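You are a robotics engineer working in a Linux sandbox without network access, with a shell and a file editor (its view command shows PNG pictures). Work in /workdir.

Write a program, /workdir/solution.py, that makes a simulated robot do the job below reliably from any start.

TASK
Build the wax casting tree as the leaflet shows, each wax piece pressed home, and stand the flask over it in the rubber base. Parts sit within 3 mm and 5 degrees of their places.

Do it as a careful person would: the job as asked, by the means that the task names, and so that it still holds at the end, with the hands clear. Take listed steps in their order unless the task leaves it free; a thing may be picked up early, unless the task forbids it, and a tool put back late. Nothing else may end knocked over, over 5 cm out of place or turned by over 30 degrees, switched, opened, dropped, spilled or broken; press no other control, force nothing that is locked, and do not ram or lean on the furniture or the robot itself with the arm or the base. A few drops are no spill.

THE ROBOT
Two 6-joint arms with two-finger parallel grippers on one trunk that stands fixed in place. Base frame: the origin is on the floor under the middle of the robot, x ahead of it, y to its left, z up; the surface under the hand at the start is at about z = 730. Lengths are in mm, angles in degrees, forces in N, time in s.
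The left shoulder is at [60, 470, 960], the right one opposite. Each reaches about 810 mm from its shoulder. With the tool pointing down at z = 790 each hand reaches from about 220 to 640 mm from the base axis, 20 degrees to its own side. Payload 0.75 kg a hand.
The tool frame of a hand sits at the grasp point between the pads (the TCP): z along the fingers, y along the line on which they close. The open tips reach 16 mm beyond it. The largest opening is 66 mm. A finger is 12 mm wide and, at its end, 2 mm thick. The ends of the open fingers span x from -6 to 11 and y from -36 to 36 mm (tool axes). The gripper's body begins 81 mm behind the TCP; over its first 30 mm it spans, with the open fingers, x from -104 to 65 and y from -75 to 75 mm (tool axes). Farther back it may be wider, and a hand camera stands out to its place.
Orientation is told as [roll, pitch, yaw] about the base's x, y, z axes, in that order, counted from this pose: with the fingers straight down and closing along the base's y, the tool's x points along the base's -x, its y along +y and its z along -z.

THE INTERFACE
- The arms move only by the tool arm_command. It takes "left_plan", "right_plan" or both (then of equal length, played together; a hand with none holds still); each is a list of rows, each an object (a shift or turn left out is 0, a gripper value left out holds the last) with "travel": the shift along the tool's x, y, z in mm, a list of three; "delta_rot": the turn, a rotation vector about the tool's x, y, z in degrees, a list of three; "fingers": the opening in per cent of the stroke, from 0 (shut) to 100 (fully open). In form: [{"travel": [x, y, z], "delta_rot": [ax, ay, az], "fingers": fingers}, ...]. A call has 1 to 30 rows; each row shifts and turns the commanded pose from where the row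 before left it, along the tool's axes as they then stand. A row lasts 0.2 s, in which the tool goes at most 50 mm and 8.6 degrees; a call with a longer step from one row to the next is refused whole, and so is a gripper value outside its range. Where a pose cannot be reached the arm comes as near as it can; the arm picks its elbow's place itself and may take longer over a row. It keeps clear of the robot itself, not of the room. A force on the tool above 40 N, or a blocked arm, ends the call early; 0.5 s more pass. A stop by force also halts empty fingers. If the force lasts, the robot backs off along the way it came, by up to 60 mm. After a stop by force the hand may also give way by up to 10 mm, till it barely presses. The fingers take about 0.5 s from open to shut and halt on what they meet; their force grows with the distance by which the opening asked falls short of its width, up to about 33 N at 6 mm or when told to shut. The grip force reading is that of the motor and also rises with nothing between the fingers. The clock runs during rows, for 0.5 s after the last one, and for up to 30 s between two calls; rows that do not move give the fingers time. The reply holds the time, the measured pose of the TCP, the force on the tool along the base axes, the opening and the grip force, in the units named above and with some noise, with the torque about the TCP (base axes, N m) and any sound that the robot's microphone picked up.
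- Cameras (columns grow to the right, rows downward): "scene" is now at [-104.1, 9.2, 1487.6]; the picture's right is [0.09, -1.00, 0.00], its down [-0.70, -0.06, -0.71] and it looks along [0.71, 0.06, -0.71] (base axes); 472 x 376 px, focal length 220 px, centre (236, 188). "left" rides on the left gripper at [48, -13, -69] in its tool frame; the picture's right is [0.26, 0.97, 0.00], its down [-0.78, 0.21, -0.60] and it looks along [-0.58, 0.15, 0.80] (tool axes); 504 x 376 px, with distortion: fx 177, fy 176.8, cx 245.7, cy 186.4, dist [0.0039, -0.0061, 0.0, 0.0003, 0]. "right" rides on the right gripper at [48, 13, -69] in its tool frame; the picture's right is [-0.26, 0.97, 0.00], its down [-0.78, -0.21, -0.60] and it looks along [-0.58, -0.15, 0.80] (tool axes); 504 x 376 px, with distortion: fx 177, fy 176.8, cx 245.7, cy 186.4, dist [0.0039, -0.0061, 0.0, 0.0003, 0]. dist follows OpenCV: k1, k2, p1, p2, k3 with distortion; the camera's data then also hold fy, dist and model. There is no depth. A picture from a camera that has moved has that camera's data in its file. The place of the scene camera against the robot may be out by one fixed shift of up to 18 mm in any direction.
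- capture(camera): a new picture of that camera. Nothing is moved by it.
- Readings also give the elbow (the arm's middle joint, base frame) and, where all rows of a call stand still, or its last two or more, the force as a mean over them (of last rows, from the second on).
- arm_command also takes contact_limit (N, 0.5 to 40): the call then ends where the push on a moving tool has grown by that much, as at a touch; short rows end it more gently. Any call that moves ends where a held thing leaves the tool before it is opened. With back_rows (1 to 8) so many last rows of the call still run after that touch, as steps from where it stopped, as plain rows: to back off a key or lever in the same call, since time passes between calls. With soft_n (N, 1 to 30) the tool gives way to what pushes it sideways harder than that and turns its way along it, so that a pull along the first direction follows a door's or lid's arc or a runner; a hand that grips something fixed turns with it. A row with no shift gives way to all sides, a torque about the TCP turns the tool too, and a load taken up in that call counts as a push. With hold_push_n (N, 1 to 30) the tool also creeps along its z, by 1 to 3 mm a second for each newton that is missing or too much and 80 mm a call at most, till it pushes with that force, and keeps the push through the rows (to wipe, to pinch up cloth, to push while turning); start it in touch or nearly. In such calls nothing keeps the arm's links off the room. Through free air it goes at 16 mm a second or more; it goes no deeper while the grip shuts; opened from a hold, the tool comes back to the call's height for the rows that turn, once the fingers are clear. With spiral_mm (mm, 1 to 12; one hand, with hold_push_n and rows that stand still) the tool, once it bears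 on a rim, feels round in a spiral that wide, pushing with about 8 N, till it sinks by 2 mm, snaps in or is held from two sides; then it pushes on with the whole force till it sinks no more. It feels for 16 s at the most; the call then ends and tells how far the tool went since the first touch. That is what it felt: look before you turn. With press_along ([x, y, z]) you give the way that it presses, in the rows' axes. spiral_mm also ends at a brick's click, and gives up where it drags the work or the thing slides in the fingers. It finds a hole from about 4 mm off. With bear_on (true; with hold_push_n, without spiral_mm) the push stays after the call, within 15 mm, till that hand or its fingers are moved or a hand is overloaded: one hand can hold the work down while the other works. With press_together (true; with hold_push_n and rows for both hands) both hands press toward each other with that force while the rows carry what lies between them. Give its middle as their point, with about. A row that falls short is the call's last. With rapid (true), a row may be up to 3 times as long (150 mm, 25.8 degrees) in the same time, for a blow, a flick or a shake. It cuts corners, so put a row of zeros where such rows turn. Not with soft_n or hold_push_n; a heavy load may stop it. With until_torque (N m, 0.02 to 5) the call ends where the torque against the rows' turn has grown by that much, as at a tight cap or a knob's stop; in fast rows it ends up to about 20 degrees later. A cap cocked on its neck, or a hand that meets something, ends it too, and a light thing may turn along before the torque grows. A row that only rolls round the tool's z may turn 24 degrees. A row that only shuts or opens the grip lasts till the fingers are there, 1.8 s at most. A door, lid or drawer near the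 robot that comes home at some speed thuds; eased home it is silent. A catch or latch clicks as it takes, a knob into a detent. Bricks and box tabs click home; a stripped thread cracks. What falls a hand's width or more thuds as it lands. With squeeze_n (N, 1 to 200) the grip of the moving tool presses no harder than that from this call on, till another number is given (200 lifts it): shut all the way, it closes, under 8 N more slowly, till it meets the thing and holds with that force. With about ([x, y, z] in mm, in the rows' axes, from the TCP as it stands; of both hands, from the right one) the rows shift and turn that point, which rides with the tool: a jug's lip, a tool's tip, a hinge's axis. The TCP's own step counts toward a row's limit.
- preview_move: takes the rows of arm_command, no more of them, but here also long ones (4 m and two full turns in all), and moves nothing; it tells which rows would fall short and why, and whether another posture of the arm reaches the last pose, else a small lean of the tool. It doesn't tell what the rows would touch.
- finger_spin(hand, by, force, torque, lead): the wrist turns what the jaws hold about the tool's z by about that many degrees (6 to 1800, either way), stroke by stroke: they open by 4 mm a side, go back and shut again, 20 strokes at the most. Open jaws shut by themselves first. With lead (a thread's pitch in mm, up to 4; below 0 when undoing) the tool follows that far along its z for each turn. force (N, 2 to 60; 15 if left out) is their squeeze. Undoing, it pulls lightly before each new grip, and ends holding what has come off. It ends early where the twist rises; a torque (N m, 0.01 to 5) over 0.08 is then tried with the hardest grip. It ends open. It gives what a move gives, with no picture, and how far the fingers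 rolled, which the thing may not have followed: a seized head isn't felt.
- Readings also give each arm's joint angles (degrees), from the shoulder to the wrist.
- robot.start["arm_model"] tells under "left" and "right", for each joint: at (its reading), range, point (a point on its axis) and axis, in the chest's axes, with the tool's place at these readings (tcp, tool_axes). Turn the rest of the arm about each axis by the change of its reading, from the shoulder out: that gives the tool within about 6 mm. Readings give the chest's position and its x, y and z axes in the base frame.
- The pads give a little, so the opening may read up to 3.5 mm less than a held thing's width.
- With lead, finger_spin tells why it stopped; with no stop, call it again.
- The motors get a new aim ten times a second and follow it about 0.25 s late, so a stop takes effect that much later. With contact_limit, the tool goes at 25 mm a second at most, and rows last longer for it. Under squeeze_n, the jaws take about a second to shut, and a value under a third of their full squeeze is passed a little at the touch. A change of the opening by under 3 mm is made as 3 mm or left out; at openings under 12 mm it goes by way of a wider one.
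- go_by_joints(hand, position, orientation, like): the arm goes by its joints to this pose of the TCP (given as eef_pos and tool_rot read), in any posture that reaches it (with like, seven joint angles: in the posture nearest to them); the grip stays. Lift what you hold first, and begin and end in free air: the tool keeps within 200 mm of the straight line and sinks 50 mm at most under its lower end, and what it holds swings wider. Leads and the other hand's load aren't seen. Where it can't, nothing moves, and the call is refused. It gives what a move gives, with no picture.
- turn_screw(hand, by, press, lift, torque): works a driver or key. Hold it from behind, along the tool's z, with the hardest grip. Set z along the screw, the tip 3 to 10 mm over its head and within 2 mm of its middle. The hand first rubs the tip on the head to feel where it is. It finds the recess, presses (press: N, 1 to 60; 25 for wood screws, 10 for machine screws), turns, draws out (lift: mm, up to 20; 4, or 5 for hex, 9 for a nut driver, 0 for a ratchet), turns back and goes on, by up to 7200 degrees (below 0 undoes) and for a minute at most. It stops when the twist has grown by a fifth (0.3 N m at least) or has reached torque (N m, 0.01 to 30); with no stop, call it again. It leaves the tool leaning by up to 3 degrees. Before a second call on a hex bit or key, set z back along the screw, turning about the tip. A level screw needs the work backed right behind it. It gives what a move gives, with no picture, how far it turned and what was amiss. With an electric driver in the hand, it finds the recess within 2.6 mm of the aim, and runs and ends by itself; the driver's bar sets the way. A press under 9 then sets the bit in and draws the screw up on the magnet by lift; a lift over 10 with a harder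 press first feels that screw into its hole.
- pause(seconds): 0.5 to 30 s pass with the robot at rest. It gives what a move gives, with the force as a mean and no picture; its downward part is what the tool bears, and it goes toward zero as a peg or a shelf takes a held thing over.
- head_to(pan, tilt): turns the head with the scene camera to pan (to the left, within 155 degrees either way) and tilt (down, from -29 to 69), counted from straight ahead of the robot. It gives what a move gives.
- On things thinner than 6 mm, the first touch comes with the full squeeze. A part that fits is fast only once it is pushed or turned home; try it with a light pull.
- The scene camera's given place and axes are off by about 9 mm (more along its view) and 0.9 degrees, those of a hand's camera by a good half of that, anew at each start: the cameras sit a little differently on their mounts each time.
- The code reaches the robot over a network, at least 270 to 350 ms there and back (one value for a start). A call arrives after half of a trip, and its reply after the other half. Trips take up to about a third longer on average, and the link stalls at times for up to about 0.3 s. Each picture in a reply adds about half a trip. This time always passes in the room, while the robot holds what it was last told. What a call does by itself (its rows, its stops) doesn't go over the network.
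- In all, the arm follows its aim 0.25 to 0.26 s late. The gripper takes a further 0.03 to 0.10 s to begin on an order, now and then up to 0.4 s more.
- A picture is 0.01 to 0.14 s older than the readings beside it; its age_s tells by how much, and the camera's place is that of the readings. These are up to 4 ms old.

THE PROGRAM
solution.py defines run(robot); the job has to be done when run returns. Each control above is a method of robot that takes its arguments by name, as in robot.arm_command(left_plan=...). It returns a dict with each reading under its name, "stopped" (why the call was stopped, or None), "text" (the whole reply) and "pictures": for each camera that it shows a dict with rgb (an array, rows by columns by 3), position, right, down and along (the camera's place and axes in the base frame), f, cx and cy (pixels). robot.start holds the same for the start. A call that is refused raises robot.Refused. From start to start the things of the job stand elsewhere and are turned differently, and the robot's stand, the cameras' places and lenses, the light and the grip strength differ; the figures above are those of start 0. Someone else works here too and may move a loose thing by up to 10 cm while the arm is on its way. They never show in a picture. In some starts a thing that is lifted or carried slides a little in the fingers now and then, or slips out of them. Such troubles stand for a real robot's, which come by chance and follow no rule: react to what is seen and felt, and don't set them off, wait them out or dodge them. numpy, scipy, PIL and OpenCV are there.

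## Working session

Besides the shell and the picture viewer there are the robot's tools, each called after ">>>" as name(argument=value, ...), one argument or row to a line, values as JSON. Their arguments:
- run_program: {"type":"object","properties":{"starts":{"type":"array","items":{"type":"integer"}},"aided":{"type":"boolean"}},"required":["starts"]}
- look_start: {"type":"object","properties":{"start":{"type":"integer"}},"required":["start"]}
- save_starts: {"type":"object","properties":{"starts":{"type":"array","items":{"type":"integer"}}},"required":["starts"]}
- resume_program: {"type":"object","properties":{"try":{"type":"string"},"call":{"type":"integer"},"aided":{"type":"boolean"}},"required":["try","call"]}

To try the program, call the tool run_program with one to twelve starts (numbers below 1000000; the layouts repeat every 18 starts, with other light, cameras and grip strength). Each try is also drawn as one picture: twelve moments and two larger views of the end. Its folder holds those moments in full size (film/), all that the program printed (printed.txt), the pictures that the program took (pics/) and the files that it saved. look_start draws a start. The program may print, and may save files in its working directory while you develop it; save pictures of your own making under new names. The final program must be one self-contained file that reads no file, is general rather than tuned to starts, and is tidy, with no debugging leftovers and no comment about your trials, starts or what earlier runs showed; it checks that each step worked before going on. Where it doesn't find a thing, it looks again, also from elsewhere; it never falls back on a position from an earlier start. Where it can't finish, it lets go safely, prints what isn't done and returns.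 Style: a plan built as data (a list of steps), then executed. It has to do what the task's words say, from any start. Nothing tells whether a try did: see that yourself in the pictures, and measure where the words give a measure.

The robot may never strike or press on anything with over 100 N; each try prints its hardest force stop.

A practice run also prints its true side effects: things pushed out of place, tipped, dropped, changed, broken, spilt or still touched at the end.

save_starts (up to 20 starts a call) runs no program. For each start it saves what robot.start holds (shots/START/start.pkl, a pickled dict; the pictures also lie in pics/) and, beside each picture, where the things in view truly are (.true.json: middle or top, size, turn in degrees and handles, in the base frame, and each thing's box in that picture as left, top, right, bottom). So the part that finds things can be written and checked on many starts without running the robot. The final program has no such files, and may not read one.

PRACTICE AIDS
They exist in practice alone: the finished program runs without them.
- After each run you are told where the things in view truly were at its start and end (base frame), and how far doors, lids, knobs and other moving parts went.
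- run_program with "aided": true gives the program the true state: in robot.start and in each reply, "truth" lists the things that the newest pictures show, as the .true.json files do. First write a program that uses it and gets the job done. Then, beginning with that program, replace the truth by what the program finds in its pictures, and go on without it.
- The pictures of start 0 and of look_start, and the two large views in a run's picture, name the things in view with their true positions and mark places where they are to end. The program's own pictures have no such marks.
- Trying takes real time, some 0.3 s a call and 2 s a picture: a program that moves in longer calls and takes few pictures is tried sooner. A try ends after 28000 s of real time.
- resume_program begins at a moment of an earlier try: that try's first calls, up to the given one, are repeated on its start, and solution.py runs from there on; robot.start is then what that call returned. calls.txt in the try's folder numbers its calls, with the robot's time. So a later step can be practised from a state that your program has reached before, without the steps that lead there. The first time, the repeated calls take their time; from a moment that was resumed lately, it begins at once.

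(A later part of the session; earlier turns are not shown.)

```bash
cd /workdir && head -50 runs/034_start45/trace.txt | cut -c1-190; echo; sed -n '/step 7/,/step 9/p' runs/034_start43/trace.txt | grep -v "confirm fan" | cut -c1-260 | tail -48
```

```text
[0 0s] === step 0 find the board cpu 2
[11 30s] === step 1 find the tiers and the flask cpu 7
[11 30s] STASH
[16 45s]  inspect flask [  -1. -240.   70.] True [  -4.4 -234.7   -0.6   -2.2    3.1 -149.9] world [ 466.8 -317.1  812.4] sup 0.71/170
[22 66s]  inspect green [-140.  -32.   13.] False [-117.2  -48.6   37.2 -128.7    4.8  122.6] world [ 322.  -125.7  777.9] sup 0.11/259
[29 86s]  inspect green [-165.   -2.   13.] False [-174.4  -42.9   25.5    1.    81.3   -8.3] world [ 320.1 -127.4  771.5] sup 0.12/186
[45 136s]  inspect green [-145.  -68.   13.] False [-144.4  -37.8   64.4  127.6  117.5  -16.6] world [ 319.8 -124.   781.3] sup 0.17/240
[54 170s]  inspect green [-140.  -32.   13.] True [-149.9  -31.4    3.     0.     2.3  -92.4] world [ 316.2 -112.4  771. ] sup 0.78/326
[62 199s]  inspect red [-150. -280.   13.] True [-156.4 -302.2   43.6  -32.   104.2   84.3] world [ 311.9 -360.5  782.9] sup 0.44/343
[62 199s] === step 2 press the red tier into the base cpu 37
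[62 199s] STASH
[62 199s] PICK right red at [-156.4 -302.2   43.6] tilt 45 askew 0 to [ 0.  0. 13.]    cpu 37
[65 212s]   TROUBLE the red is not where it was
[65 212s]   confirm red sup 0.28/194 moved [0. 0. 0. 0. 0. 0.]
[72 240s]  inspect red [-150. -280.   13.] True [-161.1 -298.4   42.   -61.8 -116.6 -111.3] world [ 310.2 -358.4  779.1] sup 0.47/286
[72 240s]   TROUBLE the red cannot be taken to its place
[79 271s]  inspect green [-140.  -32.   13.] False [-118.3  -43.1   33.1  -57.   -69.6   72.5] world [ 321.1 -126.4  777. ] sup 0.14/242
[85 292s]  inspect green [-168.   -5.   13.] False [-133.   -47.4   -9.5    2.5   -0.9  -93.3] world [ 331.7 -128.3  757.9] sup 0.10/276
[98 332s]  inspect green [-140.   35.   13.] False [-169.2   22.5  -50.5    9.5   35.   -69.9] world [305.9 -68.7 712.6] sup 0.00/0
[108 370s]  inspect green [-160.  -68.   13.] False [-116.8  -42.1   38.5   22.8  -92.7   -3.8] world [ 322.5 -127.8  776.5] sup 0.17/237
[118 406s]  inspect green [-140.  -32.   13.] False [-144.2  -45.3   -5.8   -0.2    0.4  177.6] world [ 321.1 -125.5  761.3] sup 0.05/370
[125 430s]  inspect green [-155.    0.   13.] False [-139.1  -49.5  -10.7   -6.8    4.5  -96.4] world [ 329.3 -129.5  756.2] sup 0.10/221
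[133 460s]  inspect green [-142.  -72.   13.] True [-146.7  -37.4    3.2   -6.5   -8.4  -92.1] world [ 318.  -113.9  770.1] sup 0.45/139
[141 488s]  inspect red [-150. -280.   13.] True [-148.5 -266.7    5.1    6.7    1.6  -54.4] world [ 313.  -350.2  768.1] sup 0.56/384
[141 488s] PICK right red at [-148.5 -266.7    5.1] tilt 35 askew 0 to [ 0.  0. 13.]    cpu 86
[144 505s]   TROUBLE the red is not where it was
[144 505s]   confirm red sup 0.02/345 moved [0. 0. 0. 0. 0. 0.]
[151 532s]  inspect red [-150. -280.   13.] False [-147.6 -260.8   43.4   72.2   97.4  -90.7] world [ 309.2 -363.2  779.2] sup 0.17/346
[159 560s]  inspect red [-152. -245.   13.] False [-164.4 -270.7    7.7   50.7  -10.2   79.8] world [ 306.1 -365.7  763.6] sup 0.13/378
[181 632s]  inspect red [-150. -280.   13.] True [-150.1 -265.7    5.     3.3   -8.9  124.4] world [ 312.3 -349.2  767.8] sup 0.56/396
[181 632s] PICK right red at [-150.1 -265.7    5. ] tilt 35 askew 0 to [ 0.  0. 13.]    cpu 108
[184 648s]   TROUBLE the red is not where it was
[184 648s]   confirm red sup 0.03/349 moved [0. 0. 0. 0. 0. 0.]
[191 674s]  inspect green [-140.  -32.   13.] True [-150.4  -31.5    2.8    2.4   -0.2   87.6] world [ 316.1 -112.7  769.6] sup 0.78/285
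[198 700s]  inspect red [-150. -280.   13.] False [-179.8 -270.6   38.5   50.2  100.3   -5.9] world [ 300.8 -361.7  770.2] sup 0.12/214
[205 731s]  inspect red [-175. -255.   13.] False [-179.9 -277.    30.2   88.4   25.7   63.4] world [ 301.4 -370.1  771.9] sup 0.11/279
[228 805s]  inspect red [-150. -280.   13.] False [-164.3 -286.8   11.7    4.5    4.   -52.4] world [ 299.4 -369.6  774.9] sup 0.35/387
[236 836s]  inspect red [-150. -242.   13.] False [-176.3 -278.4   28.9   89.5   41.    68.8] world [ 308.  -367.1  769.3] sup 0.30/248
[250 879s]   TROUBLE the red is nowhere to be seen
[255 896s]  inspect flask [  -1. -237.   70.] True [   1.5 -234.7    0.5   -0.1    2.4 -150.5] world [ 466.1 -319.4  810. ] sup 0.64/161
[262 921s]  inspect red [-150. -280.   13.] True [-149.9 -265.6    4.4    6.6   -3.1   34.6] world [ 313.4 -349.   767.2] sup 0.56/401
[262 921s] PICK right red at [-149.9 -265.6    4.4] tilt 35 askew 0 to [ 0.  0. 13.]    cpu 157
[265 937s]   TROUBLE the red is not where it was
[265 937s]   confirm red sup 0.02/359 moved [0. 0. 0. 0. 0. 0.]
[272 964s]  inspect green [-140.  -32.   13.] False [-181.9  -42.9   31.5  120.6   -7.7  132.1] world [ 311.1 -125.4  774.1] sup 0.14/282
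[280 992s]  inspect green [-172.  -50.   13.] True [-151.3  -30.3    2.3    1.9    2.1   -2.7] world [ 316.1 -111.9  769.1] sup 0.80/379
[288 1022s]  inspect red [-150. -280.   13.] False [-180.7 -275.4   35.4  118.6  -61.8  112. ] world [ 301.8 -367.9  772.2] sup 0.07/205
[301 1069s]  inspect red [-182. -302.   13.] False [-165.2 -288.2    8.5    5.6   -5.6   40.8] world [ 296.9 -371.6  772. ] sup 0.05/316
[317 1123s]  inspect red [-150. -280.   13.] False [-179.6 -272.2   40.6  -34.2  118.   -62.9] world [ 301.4 -364.8  773.2] sup 0.11/228
[324 1152s]  inspect red [-172. -252.   13.] False [-181.6 -274.8   29.3  104.1  -60.8  126.1] world [ 300.7 -368.4  771.5] sup 0.10/302

[374 898s] === step 7 press the fan into the top cpu 107
[374 898s] PICK left fan at [ 69.8 190.2   5.4] tilt 42 askew 0 to [-20. 290.   5.] relay EDGE  cpu 109
[382 920s]  shut: off [ 0.1  0.5  0.  -0.2  0.1 -0.2] gap 19.8 F [-5.  4.  4.]
[384 923s]   study 1 sup 0.81/115 f0.76 at [  49.  -125.2   25.6   -0.8   -2.1  -19.9] sd [0.89 0.3  0.5 ] slip [-2.3 -0.1  0.3 -0.1 -2.3 -0.4]
[384 923s]  held: gap 19.8 slip [-2.3 -0.1  0.3 -0.1 -2.3 -0.4] F [-12.   9.  -0.]
[387 938s]   observer True [-200. -197.   41.] own [-80. -18. 106.]
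[389 938s]   study 11 sup 0.91/112 f0.92 at [ 2.6  0.1 35.6 -0.4  0.4  0.4] sd [0.6  0.29 0.35] slip [-1.  -0.  -0.5 -0.2 -1.8 -0.2]
[392 942s]   study 11 sup 0.84/111 f0.81 at [ 1.  -0.  17.3 -0.  -1.1 -0. ] sd [0.52 0.25 0.32] slip [-0.9  0.  -0.6 -0.3 -2.7 -0.2]
[396 950s]   lower True (-0.6 0.6|14.2|4) (-1.3 0.5|11.2|4) (-0.8 0.1|10.3|4) (0.5 0.4|8.2|5)
[398 958s]   enter None 4~: (0.3 -0.3|2.9|4) 4~: (-0.1 -0.3|0.6|7) []
[401 960s]   study 11 sup 0.87/99 f0.86 at [ 1.2  0.2 -0.  -0.2 -0.4  0.2] sd [0.65 0.26 0.35] slip [ 0.3  0.1 -1.  -0.6 -3.1 -0.1]
[404 967s]  released fan at [ 0.1  0.3  0.4 -0.1 -0.  -0.1] sup 0.81/107 base [-0.4  0.6  0.1 -0.   0.  27.9]
[404 967s] STASH
[404 967s] PICK left fan at [-20.  290.4   5.4] tilt 47 askew 0 to [ 0.   0.  44.5]    cpu 114
[414 994s]  shut: off [-0.1 -0.3  0.7  0.4  0.2  0.2] gap 3.4 F [-2. -1.  1.]
[416 998s]   study 1 sup 0.88/67 f0.77 at [116.2 264.3 -62.9  -3.3  -0.1  -6.5] sd [1.34 1.51 0.72] slip [-0.1 -0.  -0.   0.5 -2.7  0.5]
[416 998s]  held: gap 3.4 slip [-0.1 -0.  -0.   0.5 -2.7  0.5] F [ 4. -0. -2.]
[418 1009s]   observer True [-111.  -35.   43.] own [-16.  86.  92.]
[420 1009s]   study 11 sup 0.98/64 f0.96 at [-0.1  2.1 31.8  3.  -0.3 -0.2] sd [0.21 0.38 0.24] slip [ 0.8  0.  -0.   0.6  0.2  0.5]
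[423 1015s]   study 11 sup 0.90/67 f0.97 at [ 1.2  2.2 14.   0.2 -0.6 -0.5] sd [0.19 0.37 0.22] slip [ 1.2  0.1 -0.3  0.8 -0.1  0.5]
[437 1039s]   lower False (0.1 1.9|13.9|-1) (0.1 1.5|13.7|0) (0.8 1.6|13.8|1) (0.4 1.5|13.7|1) (0.4 1.5|13.6|2) (0.7 1.1|13.5|2) (0.8 1.1|13.6|3) (0.4 1.2|13.6|2) (0.6 1.3|13.5|3) (0.7 1.1|13.5|3) (0.8 1.1|13.5|4) (0.9 1.3|13.5|4) (0.4 1.3|13.5|4) (0.2 1.3|13.
[440 1042s]   study 11 sup 0.86/64 f0.89 at [ 0.3  1.6 21.1 -1.6 -1.7 -0.4] sd [0.18 0.21 0.18] slip [ 1.3  0.1 -0.2  0.9  0.2  0.3]
[443 1047s]   study 11 sup 0.95/68 f0.93 at [-0.6  1.4 16.9 -0.2  0.1 -0.3] sd [0.18 0.21 0.16] slip [ 1.4  0.1 -0.2  0.9 -0.1  0.2]
[457 1070s]   lower False (0.6 0.5|14.3|0) (1.1 0.6|13.7|1) (1.3 0.5|13.7|5) (1.3 0.5|13.6|4) (1.2 0.5|13.6|2) (1.0 0.4|13.6|4) (-0.1 0.4|13.8|3) (0.5 0.9|13.5|5) (0.5 1.0|13.6|3) (0.2 0.9|13.7|1) (0.4 0.7|13.7|2) (1.4 0.8|13.8|3) (1.4 0.7|13.6|2) (1.0 0.3|13.
[460 1073s]   study 11 sup 0.95/66 f0.95 at [ 0.1 -1.1 27.6 -2.  -0.1 -0.1] sd [0.19 0.2  0.17] slip [ 1.6  0.1 -0.2  1.  -1.9  0.1]
[463 1078s]   study 11 sup 0.95/65 f0.94 at [-0.6 -0.2 20.8 -0.4 -0.5 -0.1] sd [0.18 0.19 0.15] slip [ 1.6  0.1 -0.3  1.  -1.8  0. ]
[477 1102s]   lower False (1.0 -1.0|18.1|0) (0.3 -0.5|16.2|3) (0.1 0.3|13.9|3) (0.9 0.2|14.0|4) (1.3 0.0|14.0|5) (1.1 0.0|13.9|6) (0.2 0.3|13.7|1) (0.2 0.4|13.7|3) (0.5 0.5|13.8|3) (1.0 0.8|13.9|3) (1.0 0.7|13.8|4) (1.2 0.7|13.8|6) (0.4 0.4|13.4|5) (-0.5 0.4|1
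[478 1104s]   TROUBLE the fan does not go in
[480 1111s]   observer True [-129.  -10.   58.] own [-16.  89.  91.]
[482 1111s]   study 11 sup 0.91/68 f0.84 at [-0.6  3.9 31.9  1.8  0.3 -0.2] sd [0.19 0.18 0.16] slip [ 0.9 -0.1 -0.2  0.8 -0.5  0.1]
[485 1115s]   study 11 sup 0.92/63 f0.95 at [-0.5  0.4 18.5 -0.1 -0.1  0.1] sd [0.18 0.18 0.14] slip [ 0.8 -0.1  0.1  0.9 -0.5  0.1]
[491 1127s]   lower True (0.2 -0.9|14.2|0) (0.3 -0.6|13.8|1) (0.5 -0.8|14.2|3) (1.0 0.3|13.9|3) (-0.6 0.7|9.6|3) (-0.7 0.2|9.2|1)
[494 1138s]   enter None 4~: (0.6 0.9|6.1|5) 4~: (0.6 -0.3|6.2|4) 5~: (1.9 2.6|4.5|7) ['snap']
[498 1145s]   TROUBLE the fan is not in its seat
[498 1145s]  released fan at [ 3.4 -5.8  0.7 -6.6  1.3  8.9] sup 0.85/143 base [ 0.5  1.4  0.1 -0.   0.  28.5]
[498 1145s] === step 8 leave the tree square to the board cpu 131
[498 1145s] STASH
[508 1174s]  shut: off [-0.1 -0.2  0.1  0.7  0.7 -0.1] gap 19.5 F [-9. -9. -0.]
[516 1192s]   confirm base sup 0.00/0 moved [0. 0. 0. 0. 0. 0.]
[516 1192s] === step 9 stand the flask in the base cpu 135
```

```bash
cd /workdir && ls && wc -l src/* && cat mk.sh && ls runs | tail -20
```

```text
ba.py
dev.py
e1.py
e10.py
e11.py
e12.py
e2.py
e3.py
e4.py
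e5.py
e6.py
e7.py
e8.py
e9.py
ed.py
env.py
fake.py
fing.pkl
fits12.pkl
fits30.pkl
kin.py
kit0.py
lib0.py
lib1.py
mk.sh
o1.txt
o2.txt
p.py
pics
replay.py
runs
sf.py
shots
show.py
sol_032.py
solution.py
src
src_024
src_025
src_026
src_031
st
start0
t1.pkl
t1.py
t10.py
t11.py
t12.py
t13.py
t14.py
t15.py
t16.py
t17.py
t18.py
t19.py
t2.pkl
t2.py
t20.py
t21.py
t22.py
t23.py
t24.py
t25.py
t3.py
t30.py
t31.py
t32.py
t33.py
t34.py
t35.py
t36.py
t4.py
t40.py
t41.py
t41b.py
t42.py
t42b.py
t43.py
t44.py
t45.py
t46.py
t47.py
t48.py
t49.py
t5.py
t50.py
t51.py
t52.py
t53.py
t54.py
t55.py
t56.py
t57.py
t58.py
t59.py
t6.py
t60.py
t61.py
t62.py
t63.py
t64.py
t65.py
t66.py
t67.py
t68.py
t69.py
t7.py
t70.py
t71.py
t72.py
t73.py
t74.py
t75.py
t76.py
t77.py
t8.py
t9.py
tools.py
v
vis.py
x1.py
x10.py
x11.py
x12.py
x13.py
x2.py
x3.py
x4.py
x5.py
x6.py
x7.py
x8.py
x9.py
xf.py
xk.py
xk_old.py
xs.py
xt.py
yaws.py
   213 src/a_geometry.py
    88 src/b_models.py
    99 src/c_belief.py
   233 src/d_vision.py
   345 src/e_arm.py
    55 src/f_world.py
   172 src/g_motion.py
   228 src/h_search.py
   251 src/i_grasp.py
   304 src/j_handle.py
    97 src/k_job.py
  2085 total
#!/bin/bash
# usage: mk.sh [experiment.py]  -> solution.py with the dev wrapper ; mk.sh final -> clean
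cd /workdir
if [ "$1" = final ]; then cat src/*.py > solution.py; else cat src/*.py xk.py $1 dev.py > solution.py; fi
python3 -c "import ast;ast.parse(open('solution.py').read())" && wc -l solution.py
027_start38
028_start24
028_start33
029_start24
029_start33
030_start24
030_start36
031_start24
031_start36
032_start24
032_start37
032_start40
032_start43
033_start43
034_start42
034_start43
034_start45
034_start47
034_start49
034_start54
```

```bash
cd /workdir && cat src/j_handle* src/k_job*
```

```text
# ------------------------------------------------------------------------------------ handling

SLIDES = box(range(-7, 8), range(-7, 8), range(-42, 43, 3))
SLIDE_POSES = np.array([shift(x, 0, z) @ spin(angle, EY) for x, z, angle in SLIDES])
# The flask's way into the rim: height over its seat, tilt and sideways shift of its foot.
FLASK_WAY = np.array([(145, 0, 0), (120, 0, 0), (95, 0, 0), (70, 0, 0), (48, 0, 0),
                      (34, 5, -3), (22, 5, -4.5), (9.5, 5, -4.5), (8, 5, 7), (5, 0, 4)])


def settle(arm, goal, point, tolerance):
    """Nudges a point of the hand to where it would be with the tool at the goal."""
    for _ in range(5):
        now = carry(arm.tool.world(), point)
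        error = carry(goal, point) - now
        if arm.force[2] > 12:
            raise Trouble(f"the {arm.name} hand has come down on something")
        if np.linalg.norm(error) < tolerance:
            return
        arm.nudge(now, error, np.ones(3))


def confirm(world, arm, body):
    """Makes sure that a thing stands where it is believed to be, or nearly."""
    view = arm.view()
    if not world.fit(view, arm, [body]) and body.samples:
        body.loosen(spread((3, 3, 1), (4, 4, 8)), shift(*body.shape.middle))
        if not world.fit(view, arm, [body]):
            raise Lost(body)


def reach_for(world, arm, body, grip):
    """Brings the open fingers down round a thing, checking on the way that it is still there."""
    goal = lambda rise: raised(body.world() @ grip.take, rise)
    far = arm.angles_for(np.array([goal(rise) for rise in (70, 55, 40, HOVER)]))
    room = Room(world, arm, grip.opening, alone=True)
    travel(world, arm, next((q for q in far if room.at(q) > 10), arm.exact(goal(HOVER))), grip.opening)
    if Room(world, arm, grip.opening, spare=[body]).at(arm.exact(goal(0))) < 1:
        park(world, world.other(arm))
    last, pinch = 2 * grip.low, carry(inverse(grip.hold), grip.frame[:3, 3])
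    confirm(world, arm, body)
    try:
        for rise, step in ((18, 10), (last, 4)):
            arm.slide(goal(rise), step)
            confirm(world, arm, body)
        settle(arm, goal(last), pinch, 1.0)
    except Trouble:
        withdraw(arm, grip.opening)
        raise
    if grip.low:
        arm.press(goal(-1), carry(goal(0), pinch), 2)


def shut_on(arm, body, grip):
    arm.grip(0, rest=5)
    if abs(arm.gap - grip.width) > 1.5 + 0.1 * grip.width:
        withdraw(arm, grip.opening)
        raise Lost(body)


def withdraw(arm, gap, rise=HOVER + 10):
    arm.grip(gap, rest=4)
    arm.slide(raised(arm.tool.world(), rise), 6)


def pick(world, move):
    arm, body, grip = move.arm, move.body, move.grip
    reach_for(world, arm, body, grip)
    shut_on(arm, body, grip)
    body.T = body.T @ spin(grip.askew)
    body.attach(arm.tool)
    arm.move, arm.weight = move, FLASK_WEIGHT * (body is world.flask)
    turning = 6 if grip.aligns[2] < 5 else 0.6 if body.name in RACKS else 2
    body.loosen(spread((0.7, 2, 0.5), (3, 2, turning)), grip.frame)
    body.pin(inverse(grip.hold), spread((50, 0.25, 50), grip.aligns), grip.frame)
    arm.slide(shift(z=HOVER) @ arm.tool.world(), 4)
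    check_hold(arm)
    study(world, arm, [arm])


def study(world, arm, eyes, slack=1.0):
    """Finds anew how the thing sits in the fingers, allowing for ever larger slides."""
    body, grip, views = arm.held, arm.move.grip.frame, [(eye, eye.view()) for eye in eyes]
    for sweep, mm, degrees in ((False, 1.2 * slack, 4 * slack), (True, 1.2, 4), (False, 5, 15)):
        if sweep and body is not world.flask:
            slides = grip @ SLIDE_POSES @ inverse(grip)
            scores = sum(view.scan(body, [body], world.scene(eye), body.world() @ slides) for eye, view in views)
            body.T = body.T @ slides[np.argmax(scores - 0.0005 * np.abs(SLIDES).sum(1))]
        body.loosen(spread((mm, 0.2, mm), (0.4, degrees, 0.1 if body.name in RACKS else degrees / 3)), grip)
        found, clear = False, True
        for eye, view in views:
            found |= world.fit(view, eye, [body])
            clear &= body.samples < 40 or body.support > body.least + 0.1 and body.footing > 0.45
        if found and clear:
            return
    if not found and body is not world.flask:
        raise Lost(body)


def post_observer(world, arm, seat):
    """Takes the free hand's camera to where it sees best how the held thing leans between the fingers."""
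    mouth, size = carry(seat.world(), seat.depth * EZ), arm.held.shape.radius
    across = arm.tool.world()[:3, 1]

    def doubt(eyes):
        rays = (eyes - mouth)[:, None] / 130
        square = (rays ** 2).sum(-1, keepdims=True)
        sureness = (np.eye(3) - rays * rays.transpose(0, 2, 1) / square) / square + np.outer(across, across)
        return np.sqrt(np.diagonal(np.linalg.inv(sureness + 0.02 * np.eye(3)), axis1=1, axis2=2) @ [1, 1, 0.5]) / 2

    heights, ignored = ([1, 60, 120], world.things) if arm.held is world.flask else ([1, 10, 22], [arm.held])
    points = mouth + np.vstack([np.outer(heights, EZ), np.c_[circle(3.5, 4)[1:], np.full(4, heights[1] / 2)]])
    return watch(world, world.other(arm), points, (50 + 1.5 * size, 330), doubt, ignored=ignored)


def lower(world, move, eyes):
    """Feels a peg down to the mouth of its seat; tells whether it got there in line."""
    arm, seat = move.arm, move.seat
    arm.slide(move.goal(seat.depth + 9), 4, relax=False)
    study(world, arm, eyes, 0.3)
    for _ in range(14):
        error = carry(seat.world(), seat.depth * EZ) - arm.held.position
        height, aside = -error[2], np.hypot(*error[:2])
        if height < 0.2:
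            return aside < 2
        error[2] = np.clip(-1 - height, -2.5, 0) if aside < 0.7 + 0.2 * height else np.clip(2 - height, -2, 1)
        arm.nudge(arm.held.position, error, np.array([1, 1, 0.7]))
        check_hold(arm)
        if height > 2:
            arm.trim()
    return height < 1.5


def hook_in(world, move, eyes):
    """Lowers the flask over the tree, tilts its far edge into the rim, draws it against that and rights it.

    The arm's bias is learnt on the long way down; a second try starts just above the rim.
    """
    arm, seat = move.arm, move.seat
    way, start = unit((arm.held.middle - arm.tool.position) * [1, 1, 0]), move.miss()[1]
    for height, tilt, aside in FLASK_WAY[FLASK_WAY[:, 0] < max(start - 10, 23)]:
        foot = carry(seat.world(), height * EZ)
        tip = shift(*foot + aside * way - move.bias) @ spin(tilt, np.cross(EZ, way)) @ shift(*-foot)
        arm.slide(tip @ move.goal(height), 4 if height > 40 else 2, relax=False)
        check_hold(arm)
        if height > seat.depth and start > 50:
            study(world, arm, eyes, 0.3)
            move.bias += 0.6 * (arm.held.position - carry(seat.world(), height * EZ) - aside * way)
    return True


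def snapped(world):
    return any("snap" in sound for sound in world.sounds)


def enter(move):
    """Wiggles the thing down into its seat with a light push."""
    for force, sway in ((4, 2.5), (4, 3.5), (5, 4)):
        move.arm.press(move.goal(move.miss()[1] - 2), move.body.position, force, sway)
        check_hold(move.arm)
        aside, height = move.miss()
        if height < 2.5 or aside > move.seat.play + 0.5:
            return


def press_home(world, move):
    """Presses ever harder, as long as the thing stays in line, until it snaps."""
    for force in range(8, 25, 4):
        aside, height = move.miss()
        if snapped(world) or aside > 4.5 or height < -3.5:
            return
        move.arm.press(move.goal(height - 0.7), move.body.position, force)
        check_hold(move.arm)


def sink(world, move, eyes):
    """Works a thing home from the mouth of its seat, looking after each push; tells whether it got there."""
    world.sounds, down = [], False
    for push in range(4):
        if down:
            press_home(world, move)
        else:
            enter(move)
        move.arm.slacken()
        world.base.loosen(spread((0.3, 0.3, 0), (0, 0, 0.7)))
        if snapped(world):
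            return True
        study(world, move.arm, eyes)
        aside, height = move.miss()
        if aside > move.seat.play or not -3 < height < move.seat.depth - 3:
            return False
        if height < 2 and not move.seat.snaps:
            return True
        down = move.seat.snaps and (height < 2.5 or push > 0)
    return False


def back_off(move):
    """Lifts the held thing if it is in its seat or just over it."""
    aside, height = move.miss()
    if aside < 15 and height < move.seat.rise - 15:
        arm, rise = move.arm, move.seat.rise
        arm.slide(move.goal(rise) if arm.weight else shift(z=rise - height) @ arm.tool.world(), 4)


def insert(world, move):
    """Takes the held thing to its seat and presses it home."""
    arm, body, seat = move.arm, move.body, move.seat
    approach = hook_in if body is world.flask else lower
    back_off(move)
    travel(world, arm, arm.exact(move.goal(seat.rise)))
    eyes = [world.other(arm), arm] if post_observer(world, arm, seat) else [arm]
    for attempt in range(3):
        study(world, arm, eyes)
        if headroom(world, arm, body, arm.gap, move.goal(0)) < attempt - 1.5:
            raise Trouble(f"the {body.name} sits askew in the fingers")
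        if approach(world, move, eyes) and sink(world, move, eyes):
            return
        arm.slide(shift(z=seat.depth + 14 - move.miss()[1]) @ arm.tool.world(), 4)
    raise Trouble(f"the {body.name} does not go in")


def let_go(arm, parent):
    if arm.weight:
        arm.weight = 0
        arm.slacken()
    arm.held.attach(parent)
    arm.move = None


def release(world, move):
    """Lets go of a thing in its seat, and looks whether it stays there."""
    arm, body, seat = move.arm, move.body, move.seat
    let_go(arm, seat.parent)
    turn_ = wrap(heading(inverse(seat.T) @ body.T), 90 if body in (world.red, world.green) else 360)
    body.reset(seat.parent, seat.T @ spin(turn_), spread(0.2 if seat.snaps else 0.7, (0.5, 0.5, 1)))
    seat.filled = body.placed = seat.snaps
    withdraw(arm, arm.gap + 10)
    confirm(world, arm, body)
    if np.abs(move.miss()).max() > 2.5:
        raise Trouble(f"the {body.name} is not in its seat")
    seat.filled, body.placed = True, seat.parent is not world.board


def lay_down(world, arm):
    """Sets the held thing down on a bare part of the board."""
    body, move = arm.held, arm.move
    back_off(move)
    spots = carry(world.board.world(), box(range(-130, 100, 30), range(-290, 100, 30), [0]))
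    goals = np.array([shift(*spot - move.seat.world()[:3, 3]) for spot in spots]) @ move.goal(0)
    room = Room(world, arm, arm.gap + 10, alone=True)
    costs = reach_cost(arm, goals, (0, HOVER)) + np.linalg.norm(spots - body.position, axis=1) / 100
    index = cheapest(costs, lambda i: 60 - 3 * room.at(arm.angles_for(shift(z=20) @ goals[i])[0], 20))[1]
    if index:
        travel(world, arm, arm.exact(shift(z=HOVER + 10) @ goals[index]))
        arm.slide(goals[index], 3)
    let_go(arm, world.board)
    world.things.remove(body)
    withdraw(arm, arm.gap + 10)


def put_away(world, arm):
    """Frees a hand: a flat piece goes back into a rack if it can, anything else onto the board."""
    with contextlib.suppress(Trouble):
        back_off(arm.move)
        move = plan_stow(world, arm)
        if move:
            arm.move = move
            insert(world, move)
            release(world, move)
    if arm.held:
        lay_down(world, arm)


def swing(world, arm, angle):
    """Takes a hand that grips the tree round the base's axis, and looks how far the tree has followed."""
    base, start = world.base, arm.tool.world()
    arm.follow([arm.exact(T @ start) for T in arc(world, angle, 3 + int(abs(angle) / 2))[1:]], relax=False)
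    base.T = base.T @ spin(0.8 * heading(arm.tool.world() @ inverse(start)))
    base.loosen(spread((0.5, 0.5, 0), (0, 0, 4)))
    world.board.loosen(spread((1, 1, 0), (0, 0, 0.3)))
    world.fit(arm.view(), arm)


def turn_tree(world, handle, angle, tolerance):
    """Turns the tree with its base, by its topmost part, until it stands at an angle to the board."""
    missing = lambda: angle - heading(inverse(world.board.world()) @ world.red.world())
    for _ in range(4):
        if abs(missing()) < tolerance:
            return
        arm, grip, rest = plan_turn(world, handle, missing())
        reach_for(world, arm, handle, grip)
        shut_on(arm, handle, grip)
        with contextlib.suppress(Trouble):
            for _ in range(3):
                if abs(missing() - rest) > tolerance / 2:
                    swing(world, arm, missing() - rest)
        arm.slacken()
        withdraw(arm, grip.opening)
        world.base.loosen(spread((0.3, 0.3, 0), (0, 0, 1.5)))
        confirm(world, arm, world.base)
    if abs(missing()) > 2 * tolerance:
        raise Trouble("the tree does not turn")


# ----------------------------------------------------------------------------------------- job

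def write_off(world, body):
    """Forgets the place of a thing that was moved or has slipped; what is left in the fingers is laid down."""
    for arm in world.arms:
        if arm.held is body and arm.gap > 1.2:
            lay_down(world, arm)
        elif arm.held is body:
            let_go(arm, world.board)
    world.things = [thing for thing in world.things if thing is not body]


def find_missing(world):
    for body in itertools.chain(*reversed(world.stock.values())):
        if not body.placed and (body not in world.things or body.name in LOOSE and body.misses >= 2):
            find(world, body)


def fill(world, name, seats):
    """Fills each of the seats with a thing of the given kind.

    After a setback the step is tried again; after two in a row the thing is gripped or sought anew.
    """
    move, in_a_row, setbacks = None, 0, 0
    while not all(seat.filled for seat in seats):
        try:
            if not (move and move.arm.held):
                find_missing(world)
                move = plan_step(world, name, seats)
                pick(world, move)
            insert(world, move)
            release(world, move)
            in_a_row = 0
        except Trouble as trouble:
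            in_a_row, setbacks = in_a_row + 1, setbacks + 1
            if setbacks > 6 + len(seats):
                raise
            print(f"Trying again: {trouble}.")
            if isinstance(trouble, Lost) and not trouble.body.placed:
                write_off(world, trouble.body)
            elif in_a_row % 2 == 0 and move and move.arm.held:
                put_away(world, move.arm)
            elif in_a_row % 2 == 0 and move and not move.body.placed:
                write_off(world, move.body)


def take_stance(world):
    world.builder, angle = plan_stance(world)
    turn_tree(world, world.red, angle, 5)


def give_up(world):
    """Puts down what the hands hold, if need be where it is, and takes them clear."""
    for arm in world.arms:
        with contextlib.suppress(Trouble):
            if arm.held:
                put_away(world, arm)
        with contextlib.suppress(Trouble):
            if arm.held:
                let_go(arm, world.board)
                withdraw(arm, arm.gap + 10)
    with contextlib.suppress(Trouble):
        clear_hands(world)


def make_plan(world):
    """The leaflet's steps, as (what, action, arguments)."""
    square, flat, any_way = (0, 90, 180, 270), (0, 180), range(0, 360, 15)
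    trunk = lambda parent, top: [Seat(parent, shift(z=top - PEG), square)]
    cups = lambda parent, places, top: [Seat(parent, shift(x, y, top - PEG), flat) for x, y in places]
    rim = [Seat(world.base, shift(z=BASE_FLOOR), any_way, BASE_RIM - BASE_FLOOR, rise=165, play=5, snaps=False)]
    return [
        ("find the board", find_board, ()),
        ("find the tiers and the flask", find_missing, ()),
        ("press the red tier into the base", fill, ("red", trunk(world.base, BOSS_TOP))),
        ("bring the cups within reach", take_stance, ()),
        ("press the rings into the red cups", fill, ("ring", cups(world.red, RED_CUPS, RED_CUP_TOP))),
        ("press the green tier into the red one", fill, ("green", trunk(world.red, RED_TOP))),
        ("press the leaves into the green cups", fill, ("leaf", cups(world.green, GREEN_CUPS, GREEN_CUP_TOP))),
        ("press the fan into the top", fill, ("fan", cups(world.green, [(0, 0)], GREEN_TOP))),
        ("leave the tree square to the board", turn_tree, (world.stock["fan"][0], 0, 2.5)),
        ("stand the flask in the base", fill, ("flask", rim)),
        ("take the hands clear", clear_hands, ()),
    ]


def run(robot):
    world = World(robot)
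    plan = make_plan(world)
    for number, (what, action, arguments) in enumerate(plan):
        try:
            action(world, *arguments)
        except Trouble as trouble:
            print(f"Giving up: {trouble}. Not done: " + "; ".join(step[0] for step in plan[number:]) + ".")
            give_up(world)
            return
        print(f"Done: {what}.")
```

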